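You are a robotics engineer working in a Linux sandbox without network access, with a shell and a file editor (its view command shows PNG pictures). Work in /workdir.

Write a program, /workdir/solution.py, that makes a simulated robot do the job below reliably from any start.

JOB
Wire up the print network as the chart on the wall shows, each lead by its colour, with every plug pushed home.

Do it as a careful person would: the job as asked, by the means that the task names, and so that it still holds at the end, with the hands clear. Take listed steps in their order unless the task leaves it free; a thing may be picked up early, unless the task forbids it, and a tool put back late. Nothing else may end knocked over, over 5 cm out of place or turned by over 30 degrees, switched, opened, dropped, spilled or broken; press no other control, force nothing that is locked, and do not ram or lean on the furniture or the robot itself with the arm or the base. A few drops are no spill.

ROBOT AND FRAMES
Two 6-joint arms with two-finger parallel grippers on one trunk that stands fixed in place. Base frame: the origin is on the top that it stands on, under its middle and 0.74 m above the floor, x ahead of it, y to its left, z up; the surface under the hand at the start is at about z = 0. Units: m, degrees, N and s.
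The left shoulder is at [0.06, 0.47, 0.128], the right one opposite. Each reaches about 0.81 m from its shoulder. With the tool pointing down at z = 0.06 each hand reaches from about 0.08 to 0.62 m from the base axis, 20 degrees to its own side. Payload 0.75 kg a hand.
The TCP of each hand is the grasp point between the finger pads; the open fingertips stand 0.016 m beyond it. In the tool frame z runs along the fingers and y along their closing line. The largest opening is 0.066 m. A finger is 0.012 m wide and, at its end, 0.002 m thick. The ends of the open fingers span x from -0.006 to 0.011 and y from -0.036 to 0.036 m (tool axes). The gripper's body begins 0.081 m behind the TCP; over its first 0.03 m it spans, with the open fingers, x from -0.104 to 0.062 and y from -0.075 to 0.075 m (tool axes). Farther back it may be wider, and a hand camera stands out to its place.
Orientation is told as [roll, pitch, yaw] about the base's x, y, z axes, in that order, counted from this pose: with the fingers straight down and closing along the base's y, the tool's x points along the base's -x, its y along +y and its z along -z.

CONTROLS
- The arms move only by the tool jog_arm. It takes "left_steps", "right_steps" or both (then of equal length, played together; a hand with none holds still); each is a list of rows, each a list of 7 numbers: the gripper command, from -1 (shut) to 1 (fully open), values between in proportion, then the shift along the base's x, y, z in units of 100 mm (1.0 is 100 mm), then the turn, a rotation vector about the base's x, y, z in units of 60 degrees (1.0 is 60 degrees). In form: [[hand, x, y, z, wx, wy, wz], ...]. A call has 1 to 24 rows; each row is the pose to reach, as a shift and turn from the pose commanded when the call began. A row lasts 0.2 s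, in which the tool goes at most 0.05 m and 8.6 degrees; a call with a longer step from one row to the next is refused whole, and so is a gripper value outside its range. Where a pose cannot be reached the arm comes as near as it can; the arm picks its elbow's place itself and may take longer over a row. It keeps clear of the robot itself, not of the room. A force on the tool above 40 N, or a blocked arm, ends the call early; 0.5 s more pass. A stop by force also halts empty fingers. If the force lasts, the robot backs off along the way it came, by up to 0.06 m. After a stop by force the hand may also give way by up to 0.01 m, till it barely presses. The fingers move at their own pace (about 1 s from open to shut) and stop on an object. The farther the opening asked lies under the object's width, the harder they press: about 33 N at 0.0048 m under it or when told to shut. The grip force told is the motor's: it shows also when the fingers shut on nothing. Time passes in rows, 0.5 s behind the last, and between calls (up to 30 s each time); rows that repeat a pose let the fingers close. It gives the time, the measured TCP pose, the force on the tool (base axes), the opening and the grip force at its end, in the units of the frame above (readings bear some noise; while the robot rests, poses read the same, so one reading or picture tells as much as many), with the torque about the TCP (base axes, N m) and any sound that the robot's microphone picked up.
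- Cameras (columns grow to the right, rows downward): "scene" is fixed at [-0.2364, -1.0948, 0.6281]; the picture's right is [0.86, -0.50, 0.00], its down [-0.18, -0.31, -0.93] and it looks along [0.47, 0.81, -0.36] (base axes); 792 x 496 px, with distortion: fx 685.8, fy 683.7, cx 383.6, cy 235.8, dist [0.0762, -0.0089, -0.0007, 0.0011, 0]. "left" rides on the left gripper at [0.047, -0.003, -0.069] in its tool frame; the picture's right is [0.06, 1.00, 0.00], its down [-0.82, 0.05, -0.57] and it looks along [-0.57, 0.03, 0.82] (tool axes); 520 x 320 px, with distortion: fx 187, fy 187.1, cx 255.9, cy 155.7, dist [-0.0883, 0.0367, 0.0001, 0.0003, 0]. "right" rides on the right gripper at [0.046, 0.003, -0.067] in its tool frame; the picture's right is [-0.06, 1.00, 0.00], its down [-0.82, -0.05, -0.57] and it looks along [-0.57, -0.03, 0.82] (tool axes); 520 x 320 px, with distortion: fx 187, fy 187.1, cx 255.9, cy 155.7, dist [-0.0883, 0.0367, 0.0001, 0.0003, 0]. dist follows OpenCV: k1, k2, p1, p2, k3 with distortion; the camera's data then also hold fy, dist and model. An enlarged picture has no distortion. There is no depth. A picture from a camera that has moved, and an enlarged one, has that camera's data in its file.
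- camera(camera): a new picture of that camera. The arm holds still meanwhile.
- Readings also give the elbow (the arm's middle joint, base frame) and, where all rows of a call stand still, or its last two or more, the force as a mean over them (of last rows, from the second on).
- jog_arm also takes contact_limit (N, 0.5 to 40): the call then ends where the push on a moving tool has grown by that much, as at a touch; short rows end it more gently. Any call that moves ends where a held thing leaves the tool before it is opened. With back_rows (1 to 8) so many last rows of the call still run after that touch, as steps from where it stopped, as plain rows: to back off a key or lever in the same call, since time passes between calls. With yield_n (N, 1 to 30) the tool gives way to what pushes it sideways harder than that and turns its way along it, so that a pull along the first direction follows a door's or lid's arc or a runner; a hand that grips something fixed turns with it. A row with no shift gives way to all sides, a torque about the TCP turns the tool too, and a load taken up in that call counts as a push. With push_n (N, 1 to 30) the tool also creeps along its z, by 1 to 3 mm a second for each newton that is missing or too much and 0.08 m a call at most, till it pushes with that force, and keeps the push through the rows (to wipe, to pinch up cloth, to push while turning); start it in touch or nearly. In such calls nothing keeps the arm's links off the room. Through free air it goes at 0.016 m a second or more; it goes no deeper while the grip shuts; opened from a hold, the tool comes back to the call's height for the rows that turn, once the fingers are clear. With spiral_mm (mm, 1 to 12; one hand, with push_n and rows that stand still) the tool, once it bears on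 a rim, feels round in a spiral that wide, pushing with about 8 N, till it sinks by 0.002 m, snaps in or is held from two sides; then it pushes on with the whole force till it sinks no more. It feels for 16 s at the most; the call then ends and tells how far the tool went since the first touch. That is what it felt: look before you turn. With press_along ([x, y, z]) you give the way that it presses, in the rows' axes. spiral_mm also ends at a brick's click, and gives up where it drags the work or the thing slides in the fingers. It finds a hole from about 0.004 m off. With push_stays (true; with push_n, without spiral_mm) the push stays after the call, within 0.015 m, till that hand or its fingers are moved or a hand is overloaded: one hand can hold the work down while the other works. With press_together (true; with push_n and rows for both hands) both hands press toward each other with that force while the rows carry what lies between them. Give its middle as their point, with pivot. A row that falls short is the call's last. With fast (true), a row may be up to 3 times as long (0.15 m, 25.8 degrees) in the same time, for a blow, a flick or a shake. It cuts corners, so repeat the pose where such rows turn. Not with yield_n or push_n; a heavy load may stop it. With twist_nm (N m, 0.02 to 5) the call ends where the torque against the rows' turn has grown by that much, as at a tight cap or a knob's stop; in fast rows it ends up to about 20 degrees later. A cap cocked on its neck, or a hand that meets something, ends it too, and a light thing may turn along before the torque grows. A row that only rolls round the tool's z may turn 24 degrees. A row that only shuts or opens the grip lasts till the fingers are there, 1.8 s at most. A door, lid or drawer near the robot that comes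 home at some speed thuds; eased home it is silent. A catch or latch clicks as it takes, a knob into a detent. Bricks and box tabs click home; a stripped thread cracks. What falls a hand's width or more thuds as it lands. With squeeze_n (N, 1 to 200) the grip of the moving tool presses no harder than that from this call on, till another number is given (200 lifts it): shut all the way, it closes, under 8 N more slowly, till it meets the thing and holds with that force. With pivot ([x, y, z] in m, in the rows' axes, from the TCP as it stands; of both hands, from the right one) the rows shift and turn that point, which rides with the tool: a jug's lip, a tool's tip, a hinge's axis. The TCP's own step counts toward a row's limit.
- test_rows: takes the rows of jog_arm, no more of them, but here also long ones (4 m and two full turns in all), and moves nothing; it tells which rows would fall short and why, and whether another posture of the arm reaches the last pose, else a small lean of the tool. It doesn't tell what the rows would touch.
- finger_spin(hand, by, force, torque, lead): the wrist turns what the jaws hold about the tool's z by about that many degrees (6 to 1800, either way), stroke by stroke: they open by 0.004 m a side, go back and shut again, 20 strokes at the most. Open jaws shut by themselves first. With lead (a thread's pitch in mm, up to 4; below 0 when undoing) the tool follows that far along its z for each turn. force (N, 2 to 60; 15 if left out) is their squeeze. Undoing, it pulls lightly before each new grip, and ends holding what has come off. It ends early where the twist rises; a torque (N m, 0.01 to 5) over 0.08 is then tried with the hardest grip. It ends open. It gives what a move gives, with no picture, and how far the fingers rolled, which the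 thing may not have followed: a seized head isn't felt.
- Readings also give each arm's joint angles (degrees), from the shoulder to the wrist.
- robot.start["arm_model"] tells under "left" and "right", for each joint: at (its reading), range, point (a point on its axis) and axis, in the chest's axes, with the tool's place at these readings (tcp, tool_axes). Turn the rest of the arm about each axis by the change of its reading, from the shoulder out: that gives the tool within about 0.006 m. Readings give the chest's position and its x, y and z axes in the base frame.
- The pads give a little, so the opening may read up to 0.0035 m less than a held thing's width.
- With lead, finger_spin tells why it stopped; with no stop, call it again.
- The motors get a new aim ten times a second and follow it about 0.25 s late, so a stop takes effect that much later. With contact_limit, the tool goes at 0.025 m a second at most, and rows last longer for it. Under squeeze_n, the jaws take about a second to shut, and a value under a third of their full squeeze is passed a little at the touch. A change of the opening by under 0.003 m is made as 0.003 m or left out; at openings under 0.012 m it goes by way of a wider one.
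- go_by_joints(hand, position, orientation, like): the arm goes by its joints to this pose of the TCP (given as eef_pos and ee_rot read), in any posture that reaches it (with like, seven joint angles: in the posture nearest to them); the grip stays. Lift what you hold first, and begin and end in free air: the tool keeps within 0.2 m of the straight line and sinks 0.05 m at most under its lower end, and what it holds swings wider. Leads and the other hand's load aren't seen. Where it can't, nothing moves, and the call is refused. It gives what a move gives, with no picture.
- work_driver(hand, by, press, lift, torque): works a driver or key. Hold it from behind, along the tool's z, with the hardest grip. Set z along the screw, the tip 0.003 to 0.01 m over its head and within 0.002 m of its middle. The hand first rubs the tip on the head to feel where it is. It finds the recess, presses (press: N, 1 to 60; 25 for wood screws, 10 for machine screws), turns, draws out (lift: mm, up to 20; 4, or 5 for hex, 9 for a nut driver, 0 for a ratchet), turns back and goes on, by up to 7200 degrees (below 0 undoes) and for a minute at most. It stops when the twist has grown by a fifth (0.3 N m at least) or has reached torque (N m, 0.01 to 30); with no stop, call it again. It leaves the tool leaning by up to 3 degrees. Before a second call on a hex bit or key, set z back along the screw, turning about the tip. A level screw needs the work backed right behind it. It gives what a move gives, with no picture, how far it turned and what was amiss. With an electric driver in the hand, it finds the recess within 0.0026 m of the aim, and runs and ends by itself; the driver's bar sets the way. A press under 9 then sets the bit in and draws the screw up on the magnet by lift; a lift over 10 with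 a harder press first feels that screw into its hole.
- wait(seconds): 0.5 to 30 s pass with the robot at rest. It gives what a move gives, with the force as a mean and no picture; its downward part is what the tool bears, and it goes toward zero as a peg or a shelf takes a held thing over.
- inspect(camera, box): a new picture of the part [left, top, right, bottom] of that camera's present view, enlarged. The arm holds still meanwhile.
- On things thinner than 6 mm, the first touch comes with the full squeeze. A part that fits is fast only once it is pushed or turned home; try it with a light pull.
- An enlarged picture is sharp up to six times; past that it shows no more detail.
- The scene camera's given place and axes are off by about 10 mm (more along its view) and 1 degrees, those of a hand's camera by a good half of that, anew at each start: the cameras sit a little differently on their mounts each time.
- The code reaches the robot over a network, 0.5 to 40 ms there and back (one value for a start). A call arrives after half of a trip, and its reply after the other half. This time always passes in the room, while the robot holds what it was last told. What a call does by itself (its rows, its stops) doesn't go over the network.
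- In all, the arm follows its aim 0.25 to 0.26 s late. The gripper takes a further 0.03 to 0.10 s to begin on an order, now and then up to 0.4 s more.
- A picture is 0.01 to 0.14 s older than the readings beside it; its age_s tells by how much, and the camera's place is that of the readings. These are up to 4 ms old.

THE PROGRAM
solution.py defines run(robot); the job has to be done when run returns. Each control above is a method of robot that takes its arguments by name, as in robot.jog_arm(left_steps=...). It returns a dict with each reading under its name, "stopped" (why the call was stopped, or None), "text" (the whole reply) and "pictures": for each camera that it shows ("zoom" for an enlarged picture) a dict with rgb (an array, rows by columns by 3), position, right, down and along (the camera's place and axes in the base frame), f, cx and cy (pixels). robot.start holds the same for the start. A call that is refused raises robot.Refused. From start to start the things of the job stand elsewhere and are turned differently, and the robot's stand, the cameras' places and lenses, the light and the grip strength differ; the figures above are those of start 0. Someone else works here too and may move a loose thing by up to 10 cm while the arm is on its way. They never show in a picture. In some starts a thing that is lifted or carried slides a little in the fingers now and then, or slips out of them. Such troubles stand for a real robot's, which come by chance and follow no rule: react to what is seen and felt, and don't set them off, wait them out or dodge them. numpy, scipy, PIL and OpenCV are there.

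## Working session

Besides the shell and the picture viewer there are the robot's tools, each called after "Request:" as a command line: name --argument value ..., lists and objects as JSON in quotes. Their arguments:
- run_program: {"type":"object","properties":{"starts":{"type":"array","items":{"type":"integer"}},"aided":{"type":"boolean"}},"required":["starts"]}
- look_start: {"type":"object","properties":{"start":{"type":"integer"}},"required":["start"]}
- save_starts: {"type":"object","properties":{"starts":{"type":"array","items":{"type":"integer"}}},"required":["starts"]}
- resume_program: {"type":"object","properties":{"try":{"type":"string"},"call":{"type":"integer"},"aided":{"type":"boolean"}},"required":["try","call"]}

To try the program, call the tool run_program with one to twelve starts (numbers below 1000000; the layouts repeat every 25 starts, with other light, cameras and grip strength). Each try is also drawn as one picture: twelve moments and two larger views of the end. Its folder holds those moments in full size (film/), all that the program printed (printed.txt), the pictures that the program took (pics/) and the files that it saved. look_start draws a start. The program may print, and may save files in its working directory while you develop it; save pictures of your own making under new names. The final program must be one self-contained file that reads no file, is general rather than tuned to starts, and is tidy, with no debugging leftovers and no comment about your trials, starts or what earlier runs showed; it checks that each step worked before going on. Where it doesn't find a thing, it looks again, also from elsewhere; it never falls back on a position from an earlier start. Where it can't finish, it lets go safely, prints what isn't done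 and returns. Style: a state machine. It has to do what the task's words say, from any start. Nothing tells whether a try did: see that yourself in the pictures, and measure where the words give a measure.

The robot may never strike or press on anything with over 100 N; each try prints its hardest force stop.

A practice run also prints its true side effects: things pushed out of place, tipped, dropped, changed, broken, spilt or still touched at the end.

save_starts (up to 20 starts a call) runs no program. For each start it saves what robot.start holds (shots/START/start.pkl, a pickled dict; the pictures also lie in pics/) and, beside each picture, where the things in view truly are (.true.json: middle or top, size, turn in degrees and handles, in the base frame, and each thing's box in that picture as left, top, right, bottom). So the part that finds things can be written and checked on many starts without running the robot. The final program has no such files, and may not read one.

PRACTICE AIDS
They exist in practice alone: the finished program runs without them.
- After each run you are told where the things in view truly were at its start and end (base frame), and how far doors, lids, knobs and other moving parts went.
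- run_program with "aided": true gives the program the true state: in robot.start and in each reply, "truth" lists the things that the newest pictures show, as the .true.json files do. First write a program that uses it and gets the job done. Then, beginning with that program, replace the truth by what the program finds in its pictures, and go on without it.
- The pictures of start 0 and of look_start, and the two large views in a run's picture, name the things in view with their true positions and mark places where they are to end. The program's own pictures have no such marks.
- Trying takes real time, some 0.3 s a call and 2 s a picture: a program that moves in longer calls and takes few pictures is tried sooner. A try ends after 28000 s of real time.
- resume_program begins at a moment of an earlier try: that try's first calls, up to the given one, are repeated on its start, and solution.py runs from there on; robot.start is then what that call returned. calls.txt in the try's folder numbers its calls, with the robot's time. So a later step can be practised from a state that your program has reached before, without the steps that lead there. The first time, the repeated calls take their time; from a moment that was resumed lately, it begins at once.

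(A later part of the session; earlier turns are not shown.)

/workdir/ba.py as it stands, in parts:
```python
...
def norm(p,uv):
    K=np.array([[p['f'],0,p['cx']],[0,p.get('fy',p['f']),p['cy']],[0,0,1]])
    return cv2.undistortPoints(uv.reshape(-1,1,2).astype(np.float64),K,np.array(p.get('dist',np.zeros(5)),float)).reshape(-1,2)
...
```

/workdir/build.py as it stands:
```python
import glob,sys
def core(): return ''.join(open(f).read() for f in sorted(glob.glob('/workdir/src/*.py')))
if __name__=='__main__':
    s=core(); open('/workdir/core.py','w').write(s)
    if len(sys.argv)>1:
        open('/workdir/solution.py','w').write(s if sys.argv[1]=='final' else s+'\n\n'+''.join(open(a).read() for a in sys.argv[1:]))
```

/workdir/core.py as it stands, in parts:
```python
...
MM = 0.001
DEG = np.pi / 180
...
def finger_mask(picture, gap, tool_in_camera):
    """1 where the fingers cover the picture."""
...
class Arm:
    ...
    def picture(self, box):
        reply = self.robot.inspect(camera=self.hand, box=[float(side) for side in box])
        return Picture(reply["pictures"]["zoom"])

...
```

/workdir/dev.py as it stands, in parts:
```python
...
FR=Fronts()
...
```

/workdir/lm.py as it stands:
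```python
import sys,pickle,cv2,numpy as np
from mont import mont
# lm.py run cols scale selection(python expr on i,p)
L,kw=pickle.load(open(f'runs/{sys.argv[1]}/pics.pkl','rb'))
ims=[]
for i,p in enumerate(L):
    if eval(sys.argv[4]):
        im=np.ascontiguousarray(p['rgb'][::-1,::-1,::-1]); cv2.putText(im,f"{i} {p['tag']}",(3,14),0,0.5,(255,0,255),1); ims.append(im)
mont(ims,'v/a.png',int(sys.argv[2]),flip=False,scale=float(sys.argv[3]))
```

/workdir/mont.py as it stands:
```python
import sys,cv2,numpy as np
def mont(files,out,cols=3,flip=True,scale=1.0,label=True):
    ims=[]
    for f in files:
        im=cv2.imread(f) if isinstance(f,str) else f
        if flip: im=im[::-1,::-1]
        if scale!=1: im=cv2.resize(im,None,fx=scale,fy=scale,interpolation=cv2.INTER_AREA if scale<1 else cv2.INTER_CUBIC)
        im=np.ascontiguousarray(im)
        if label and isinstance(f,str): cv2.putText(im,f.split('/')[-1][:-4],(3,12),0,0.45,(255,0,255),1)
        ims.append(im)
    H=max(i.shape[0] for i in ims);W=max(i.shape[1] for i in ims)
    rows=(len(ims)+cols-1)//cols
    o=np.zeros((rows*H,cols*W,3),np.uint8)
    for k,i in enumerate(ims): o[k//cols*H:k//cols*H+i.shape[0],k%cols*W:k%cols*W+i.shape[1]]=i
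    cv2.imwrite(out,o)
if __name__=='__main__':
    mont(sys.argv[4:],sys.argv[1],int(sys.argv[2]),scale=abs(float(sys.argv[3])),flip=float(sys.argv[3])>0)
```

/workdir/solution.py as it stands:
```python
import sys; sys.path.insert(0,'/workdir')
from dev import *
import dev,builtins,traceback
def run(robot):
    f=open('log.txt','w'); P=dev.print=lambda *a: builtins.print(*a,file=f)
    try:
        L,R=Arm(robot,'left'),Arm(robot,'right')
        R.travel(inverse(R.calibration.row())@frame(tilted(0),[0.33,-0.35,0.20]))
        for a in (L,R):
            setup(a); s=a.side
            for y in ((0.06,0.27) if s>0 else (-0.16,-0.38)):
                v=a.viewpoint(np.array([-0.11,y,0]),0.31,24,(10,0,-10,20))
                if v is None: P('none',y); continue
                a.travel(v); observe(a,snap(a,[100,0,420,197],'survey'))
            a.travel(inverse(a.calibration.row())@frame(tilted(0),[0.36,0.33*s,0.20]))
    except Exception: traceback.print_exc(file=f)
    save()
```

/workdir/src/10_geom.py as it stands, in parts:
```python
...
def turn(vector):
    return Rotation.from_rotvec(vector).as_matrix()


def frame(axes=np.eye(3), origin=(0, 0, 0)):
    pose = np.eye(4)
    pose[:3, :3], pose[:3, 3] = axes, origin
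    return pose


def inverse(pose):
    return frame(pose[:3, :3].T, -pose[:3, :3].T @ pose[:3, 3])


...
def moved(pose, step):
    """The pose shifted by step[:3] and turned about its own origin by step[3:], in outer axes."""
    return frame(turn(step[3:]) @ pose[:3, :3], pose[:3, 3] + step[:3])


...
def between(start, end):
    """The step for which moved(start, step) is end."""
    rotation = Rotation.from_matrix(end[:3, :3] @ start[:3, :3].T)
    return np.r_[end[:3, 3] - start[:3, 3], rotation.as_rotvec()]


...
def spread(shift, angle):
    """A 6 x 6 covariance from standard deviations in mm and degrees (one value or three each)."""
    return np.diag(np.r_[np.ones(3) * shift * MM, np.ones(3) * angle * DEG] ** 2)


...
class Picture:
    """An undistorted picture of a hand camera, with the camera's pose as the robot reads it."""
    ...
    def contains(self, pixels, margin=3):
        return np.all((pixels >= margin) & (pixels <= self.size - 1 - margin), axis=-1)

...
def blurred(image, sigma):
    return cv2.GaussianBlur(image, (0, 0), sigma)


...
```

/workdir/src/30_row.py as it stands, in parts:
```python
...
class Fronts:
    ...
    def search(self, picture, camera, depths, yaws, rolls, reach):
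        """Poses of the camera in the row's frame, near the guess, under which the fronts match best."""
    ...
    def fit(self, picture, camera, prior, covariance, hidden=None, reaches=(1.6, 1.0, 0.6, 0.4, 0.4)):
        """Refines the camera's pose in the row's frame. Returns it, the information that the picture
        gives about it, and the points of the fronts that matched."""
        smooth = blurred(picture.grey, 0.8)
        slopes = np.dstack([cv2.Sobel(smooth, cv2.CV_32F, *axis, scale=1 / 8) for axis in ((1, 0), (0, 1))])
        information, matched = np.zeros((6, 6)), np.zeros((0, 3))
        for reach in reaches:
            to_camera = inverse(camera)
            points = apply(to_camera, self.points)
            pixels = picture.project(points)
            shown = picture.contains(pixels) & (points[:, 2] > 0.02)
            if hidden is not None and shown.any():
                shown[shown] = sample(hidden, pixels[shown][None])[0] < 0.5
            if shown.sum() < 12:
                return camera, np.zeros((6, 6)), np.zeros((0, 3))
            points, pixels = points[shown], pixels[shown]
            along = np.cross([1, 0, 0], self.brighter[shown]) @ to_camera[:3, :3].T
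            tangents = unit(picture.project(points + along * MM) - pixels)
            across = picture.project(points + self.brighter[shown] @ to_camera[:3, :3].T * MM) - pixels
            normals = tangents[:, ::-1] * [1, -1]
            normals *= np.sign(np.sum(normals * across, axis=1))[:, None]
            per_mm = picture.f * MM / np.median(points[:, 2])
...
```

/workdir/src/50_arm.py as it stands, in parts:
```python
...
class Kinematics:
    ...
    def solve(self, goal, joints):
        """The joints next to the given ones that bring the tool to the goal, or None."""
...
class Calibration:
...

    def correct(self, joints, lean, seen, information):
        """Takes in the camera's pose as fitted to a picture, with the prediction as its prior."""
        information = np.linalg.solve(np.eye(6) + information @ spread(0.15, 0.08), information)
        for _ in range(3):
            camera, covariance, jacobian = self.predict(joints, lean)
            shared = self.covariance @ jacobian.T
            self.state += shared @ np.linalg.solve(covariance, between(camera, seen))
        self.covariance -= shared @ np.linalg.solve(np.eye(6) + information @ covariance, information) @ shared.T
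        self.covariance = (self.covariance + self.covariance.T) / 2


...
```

View /workdir/v/a.png

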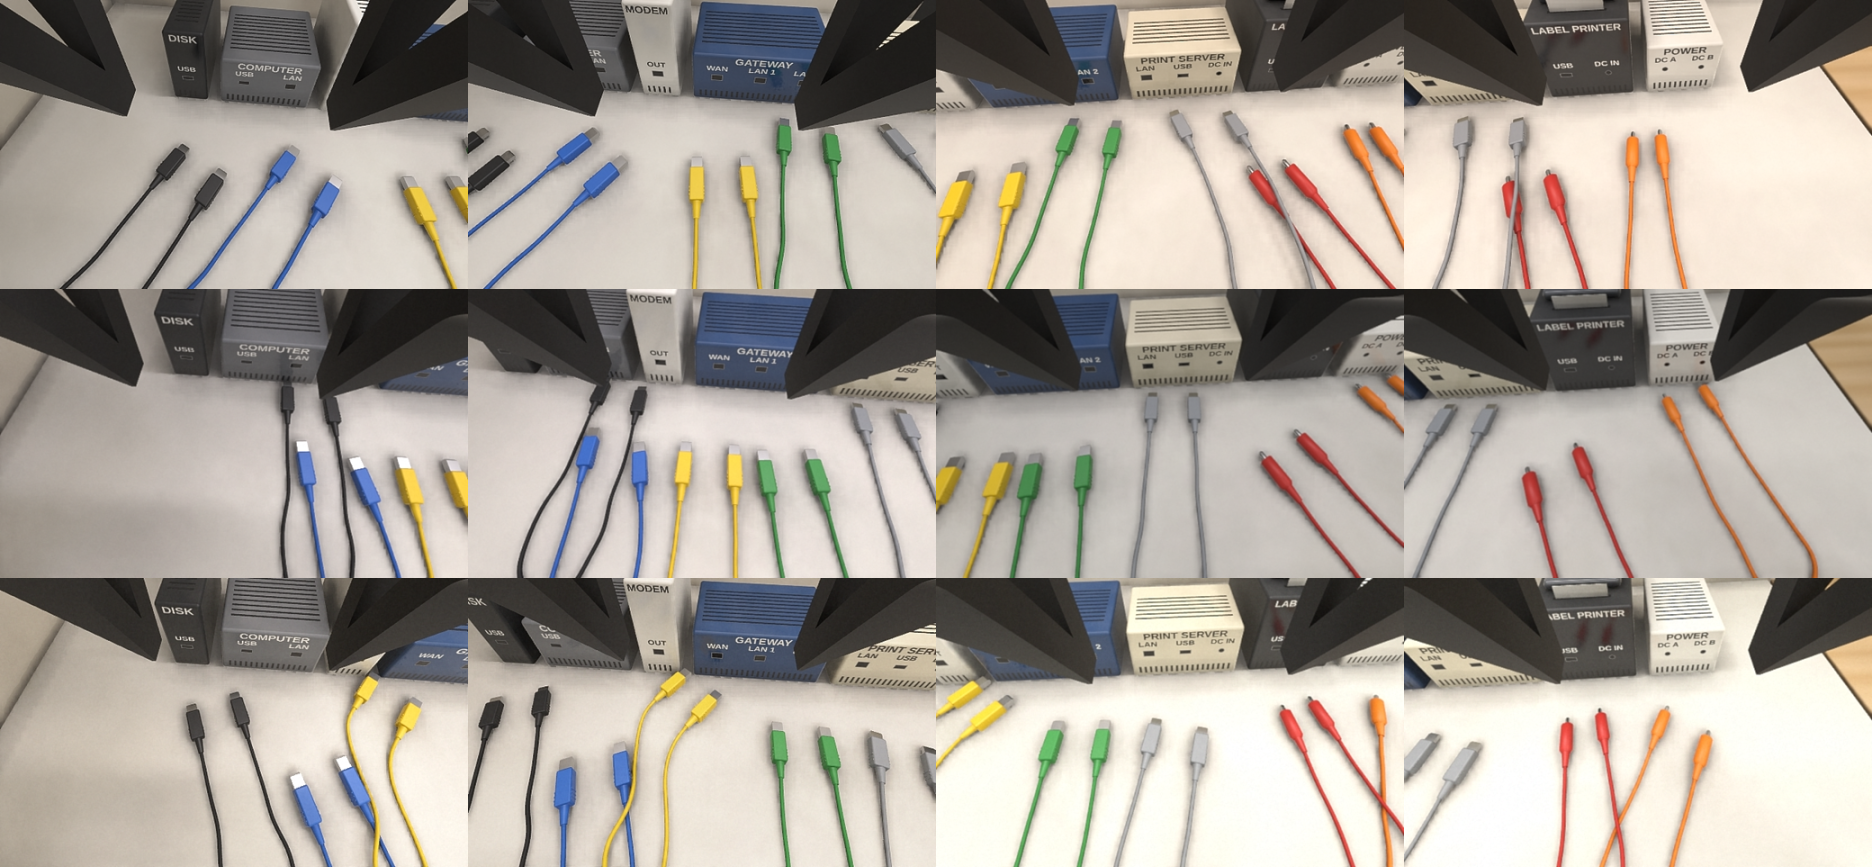

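```bash
cd /workdir; python3 - <<'E'
s=open('src/30_row.py').read()
s=s.replace('''            shown = picture.contains(pixels) & (points[:, 2] > 0.02)
''','''            shown = picture.contains(pixels) & (points[:, 2] > 0.02)
            if reach > 1.5:     # the vents all look alike, so they join in only near the end
                shown &= self.points[:, 2] > 0.03
''')
s+='''
    def locate(self, picture, prior, covariance, hidden):
        """Like fit, from as wide a search as the prior's spread calls for."""
        sigma = np.sqrt(np.diag(covariance))
        if sigma[:3].max() < 1.5 * MM:
            return self.fit(picture, prior, prior, covariance, hidden)
        if sigma[:3].max() < 0.02:
            start = self.search(picture, prior, np.arange(-1, 2) * sigma[0], [0], [0], (15, 15))[0]
        else:
            start = self.search(picture, prior, np.arange(-0.12, 0.12, 0.01), [0],
                                np.array([-4, 0, 4]) * DEG, (120, 25))[0]
        best = self.fit(picture, start, prior, covariance, hidden, (4, 3, 2.5, 2, 1.6, 1, 0.6, 0.4, 0.4))
        for angle in ([0, 0, 2], [0, 0, -2], [0, 2, 0], [0, -2, 0]):
            if len(best[2]):
                pivot = frame(origin=best[2].mean(axis=0))
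                start = pivot @ frame(turn(np.multiply(angle, DEG))) @ inverse(pivot) @ best[0]
                other = self.fit(picture, start, prior, covariance, hidden, (2.5, 2, 1.6, 1, 0.6, 0.4, 0.4))
                best = max(best, other, key=lambda fitted: len(fitted[2]))
        return best
'''
open('src/30_row.py','w').write(s)
E
python3 build.py; cat > t1.py <<'E'
from dev import *
import glob
rng=np.random.default_rng(0)
for d in sorted(glob.glob('runs/021_*')):
    L,kw=pickle.load(open(d+'/pics.pkl','rb'))
    for p in L:
        if p['tag']!='far': continue
        P=Picture(p); H=finger_mask(P,p['gap'],p['tic']); out=[]; t=time.time()
        for k in range(6):
            pr=moved(p['prior'],np.r_[rng.normal(0,0.01,2),0,rng.normal(0,1.5*DEG,3)]*(k>0))
            seen,I,m=FR.locate(P,pr,p['S'],H); out.append('%d/%.1f'%(len(m),np.linalg.norm(between(p['seen'],seen)[:3])*1e3))
        print(d,p['n'],out,'%.2f'%((time.time()-t)/6))
E
python3 t1.py
```

```text
runs/021_start15 1162 ['2261/7.4', '1110/0.9', '623/13.1', '2261/7.4', '2261/7.4', '2261/7.4'] 0.29
runs/021_start15 2019 ['2020/0.0', '2020/0.0', '2019/0.0', '2019/0.0', '2019/0.0', '2019/0.0'] 0.29
runs/021_start16 1876 ['1875/0.0', '1874/0.0', '1876/0.0', '1876/0.0', '1875/0.0', '1876/0.0'] 0.28
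runs/021_start16 1846 ['1849/0.0', '1849/0.0', '1849/0.0', '1849/0.0', '1849/0.0', '1849/0.0'] 0.27
runs/021_start20 2142 ['2139/0.0', '2139/0.0', '2140/0.0', '2140/0.0', '2140/0.0', '2139/0.0'] 0.28
runs/021_start20 1811 ['1813/0.0', '229/24.6', '1813/0.0', '1813/0.0', '1812/0.0', '1812/0.0'] 0.28
runs/021_start4 1245 ['1246/0.0', '1241/0.1', '1243/0.1', '1245/0.1', '1245/0.0', '1242/0.1'] 0.27
runs/021_start4 2126 ['2126/0.0', '2126/0.0', '2125/0.0', '2126/0.0', '2126/0.0', '2125/0.1'] 0.28
runs/021_start8 1545 ['1547/0.0', '1546/0.0', '531/36.8', '1550/0.2', '1549/0.1', '1549/0.2'] 0.28
runs/021_start8 1542 ['1542/0.0', '1541/0.1', '1541/0.1', '1542/0.0', '1541/0.0', '1543/0.2'] 0.27
```

```bash
cd /workdir; python3 - <<'E'
s=open('src/30_row.py').read()
i=s.index('    def locate(')
s=s[:i]+'''    def locate(self, picture, prior, covariance, hidden):
        """Like fit, from as wide a search as the prior's spread calls for."""
        sigma = np.sqrt(np.diag(covariance))
        if sigma[:3].max() < 1.5 * MM:
            return self.fit(picture, prior, prior, covariance, hidden)
        if sigma[:3].max() < 0.02:
            starts = self.search(picture, prior, np.arange(-2, 3) * sigma[0], [0], [0], (20, 20))[:2]
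        else:
            starts = self.search(picture, prior, np.arange(-0.12, 0.12, 0.01), np.array([-3, 0, 3]) * DEG,
                                 np.array([-4, 0, 4]) * DEG, (120, 25))[:4]
        best = (prior, np.zeros((6, 6)), np.zeros((0, 3)))
        for _ in range(3):
            fits = [self.fit(picture, start, prior, covariance, hidden, (3, 2.5, 2, 1.6, 1, 0.6, 0.4, 0.4))
                    for start in starts]
            fitted = max(fits, key=lambda fit: len(fit[2]))
            if len(fitted[2]) <= 1.03 * len(best[2]):
                break
            best, pivot = fitted, frame(origin=fitted[2].mean(axis=0))
            starts = [pivot @ frame(turn(np.multiply(angle, DEG))) @ inverse(pivot) @ best[0]
                      for angle in ([0, 0, 2.5], [0, 0, -2.5], [0, 2.5, 0], [0, -2.5, 0])]
        return best
'''
open('src/30_row.py','w').write(s)
s=open('src/50_arm.py').read()
s=s.replace('''    def correct(self, joints, lean, seen, information):
        """Takes in the camera's pose as fitted to a picture, with the prediction as its prior."""
        information = np.linalg.solve(np.eye(6) + information @ spread(0.15, 0.08), information)''','''    def correct(self, joints, lean, seen, information, doubt):
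        """Takes in the camera's pose as fitted to a picture, with the prediction as its prior."""
        information = np.linalg.solve(np.eye(6) + information @ doubt, information)''')
open('src/50_arm.py','w').write(s)
E
python3 build.py; sed -i 's/runs\/021_\*/runs\/02[01]_*/; s/p\[.prior.\]/p.get("prior",shifted(p["seen"],[.02,.02,0]))/; s/p\[.S.\]/p.get("S",spread(np.array([60,60,8]),3))/' t1.py; python3 t1.py
```

```text
runs/020_start1 769 ['1009/12.2', '1009/12.3', '1008/12.2', '1008/12.2', '1008/12.2', '1007/12.3'] 0.72
runs/020_start1 1236 ['1504/9.3', '1508/9.3', '1505/9.3', '1510/9.3', '1506/9.3', '1505/9.3'] 0.75
runs/021_start15 1162 ['2261/7.4', '2261/7.4', '2257/7.4', '2261/7.4', '2261/7.4', '2261/7.4'] 0.78
runs/021_start15 2019 ['2020/0.0', '2020/0.0', '2020/0.0', '2019/0.0', '2019/0.0', '2019/0.0'] 0.71
runs/021_start16 1876 ['1875/0.0', '1875/0.0', '1874/0.0', '1876/0.0', '1875/0.0', '1876/0.0'] 0.65
runs/021_start16 1846 ['1849/0.0', '1849/0.0', '1849/0.0', '1848/0.0', '1849/0.0', '1849/0.0'] 0.67
runs/021_start20 2142 ['2139/0.0', '2140/0.0', '2140/0.0', '2139/0.0', '2139/0.0', '2139/0.0'] 0.70
runs/021_start20 1811 ['1813/0.0', '1813/0.0', '1812/0.0', '1812/0.0', '1815/0.0', '1812/0.0'] 0.74
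runs/021_start4 1245 ['1246/0.0', '1252/0.1', '1245/0.0', '1245/0.1', '1245/0.0', '1242/0.1'] 0.72
runs/021_start4 2126 ['2126/0.0', '2126/0.0', '2125/0.0', '2126/0.0', '2126/0.0', '2125/0.0'] 0.76
runs/021_start8 1545 ['1547/0.0', '1547/0.0', '1550/0.2', '1550/0.2', '1547/0.0', '1548/0.0'] 0.77
runs/021_start8 1542 ['1542/0.0', '1538/0.2', '1542/0.0', '1537/0.2', '1544/0.0', '1539/0.1'] 0.80
```

```bash
cd /workdir; cat > t2.py <<'E'
from dev import *
import glob
from mont import mont
from scipy.ndimage import percentile_filter
A=np.full((600,600,3),255,np.uint8); B=A.copy(); C=A.copy()
for d in sorted(glob.glob('runs/02[01]_*')):
    L,kw=pickle.load(open(d+'/pics.pkl','rb'))
    for p in L:
        if p['tag']!='survey': continue
        P=Picture(p); cam=p['cam']; H=finger_mask(P,p['gap'],p['tic'])
        uv=np.dstack(np.meshgrid(*map(np.arange,P.size))); ray=np.dstack([(uv-P.centre)/P.f,np.ones(uv.shape[:2])])@cam[:3,:3].T
        X=cam[:3,3]-ray*cam[2,3]/ray[...,2:]
        tb=(X[...,0]<-0.005)&(np.abs(X[...,1]+0.04)<0.46)&(cv2.dilate(H,np.ones((9,9)))<.5)
        rgb=blurred(P.rgb,0.8); t=np.median(rgb[tb],0)
        g=np.where(tb,rgb.mean(2),t.mean()); loc=cv2.resize(percentile_filter(cv2.resize(g,None,fx=1/6,fy=1/6,interpolation=cv2.INTER_AREA),65,9),tuple(P.size))
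        n=rgb/t*t.mean()/loc[...,None]
        gr=np.hypot(*np.gradient(blurred(n.mean(2),1)))+np.hypot(*np.gradient(blurred(n[...,0]-n[...,2],1)))
        k=tb&(gr<0.025); v=n[k]; c=np.uint8(np.clip(v*200,0,255))[:,::-1]
        a=(v[:,0]-v[:,1]); b=(v[:,0]+v[:,1])/2-v[:,2]; l=v.mean(1); m=v.max(1)
        def put(I,x,y): I[np.clip(np.int32(y),0,599),np.clip(np.int32(x),0,599)]=c
        put(A,300+a/m*290,300-b/m*290); put(B,300+b*2000,590-l*450); put(C,np.degrees(np.arctan2(b,a*0.866))%360*1.6,590-m*450)
        print(d[-7:],t.round(),end='; ')
for I in (A,B): cv2.line(I,(300,0),(300,600),(0,0,0),1)
for l in np.arange(0,1.3,.1): cv2.putText(B,'%.1f'%l,(0,int(590-l*450)),0,.4,(0,0,0))
for h in range(0,360,30): cv2.putText(C,'%d'%h,(int(h*1.6),595),0,.4,(0,0,0))
mont([A,B,C],'v/a.png',3,flip=False)
E
python3 t2.py
```

```text
_start1 [208. 199. 184.]; _start1 [184. 176. 162.]; _start1 [193. 188. 178.]; _start1 [210. 204. 193.]; start15 [216. 193. 171.]; start15 [192. 172. 151.]; start15 [224. 211. 191.]; start15 [252. 238. 215.]; start16 [217. 208. 202.]; start16 [193. 185. 179.]; start16 [192. 187. 181.]; start16 [198. 192. 186.]; start20 [224. 214. 202.]; start20 [213. 202. 189.]; start20 [254. 252. 239.]; start20 [254. 247. 233.]; _start4 [214. 196. 170.]; _start4 [200. 183. 159.]; _start4 [216. 204. 178.]; _start4 [209. 198. 172.]; _start8 [209. 200. 191.]; _start8 [194. 186. 178.]; _start8 [236. 219. 205.]; _start8 [247. 231. 216.]; 
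```

View /workdir/v/a.png

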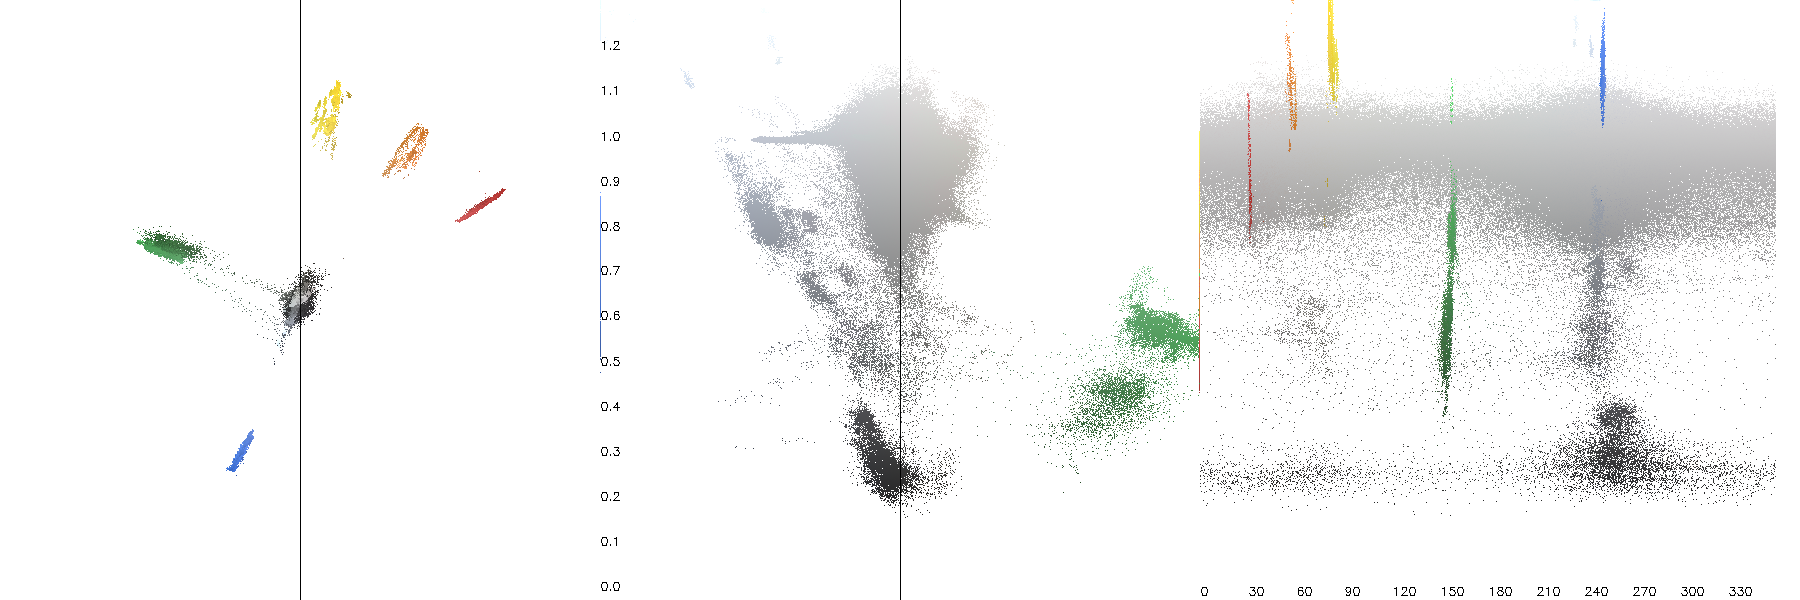

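```bash
cd /workdir; python3 - <<'E'
import pickle
for r in ('008','010','016'):
    L,kw=pickle.load(open(f'runs/{r}_start0/pics.pkl','rb')); print(r,[(i,p['tag'],round(p['f'])) for i,p in enumerate(L)],list(kw))
E
python3 lm.py 008_start0 3 1.2 'i>=len(L)-6'
```

```text
008 [(0, 'finger', 356), (1, 'far', 355), (2, 'cal', 356), (3, 'cal', 356), (4, 'cal', 356), (5, 'pre', 356), (6, 'pre', 356), (7, 'down', 356), (8, 'shut', 356), (9, 'up', 356), (10, 'up', 556), (11, 'front', 356), (12, 'front', 556)] ['L', 'lean']
010 [(0, 'near', 422), (1, 'in', 422), (2, 'open', 422), (3, 'back', 356), (4, 'back', 356)] []
016 [(0, 'in', 422), (1, 'in', 422), (2, 'open', 422), (3, 'side', 179), (4, 'side', 918)] []
```

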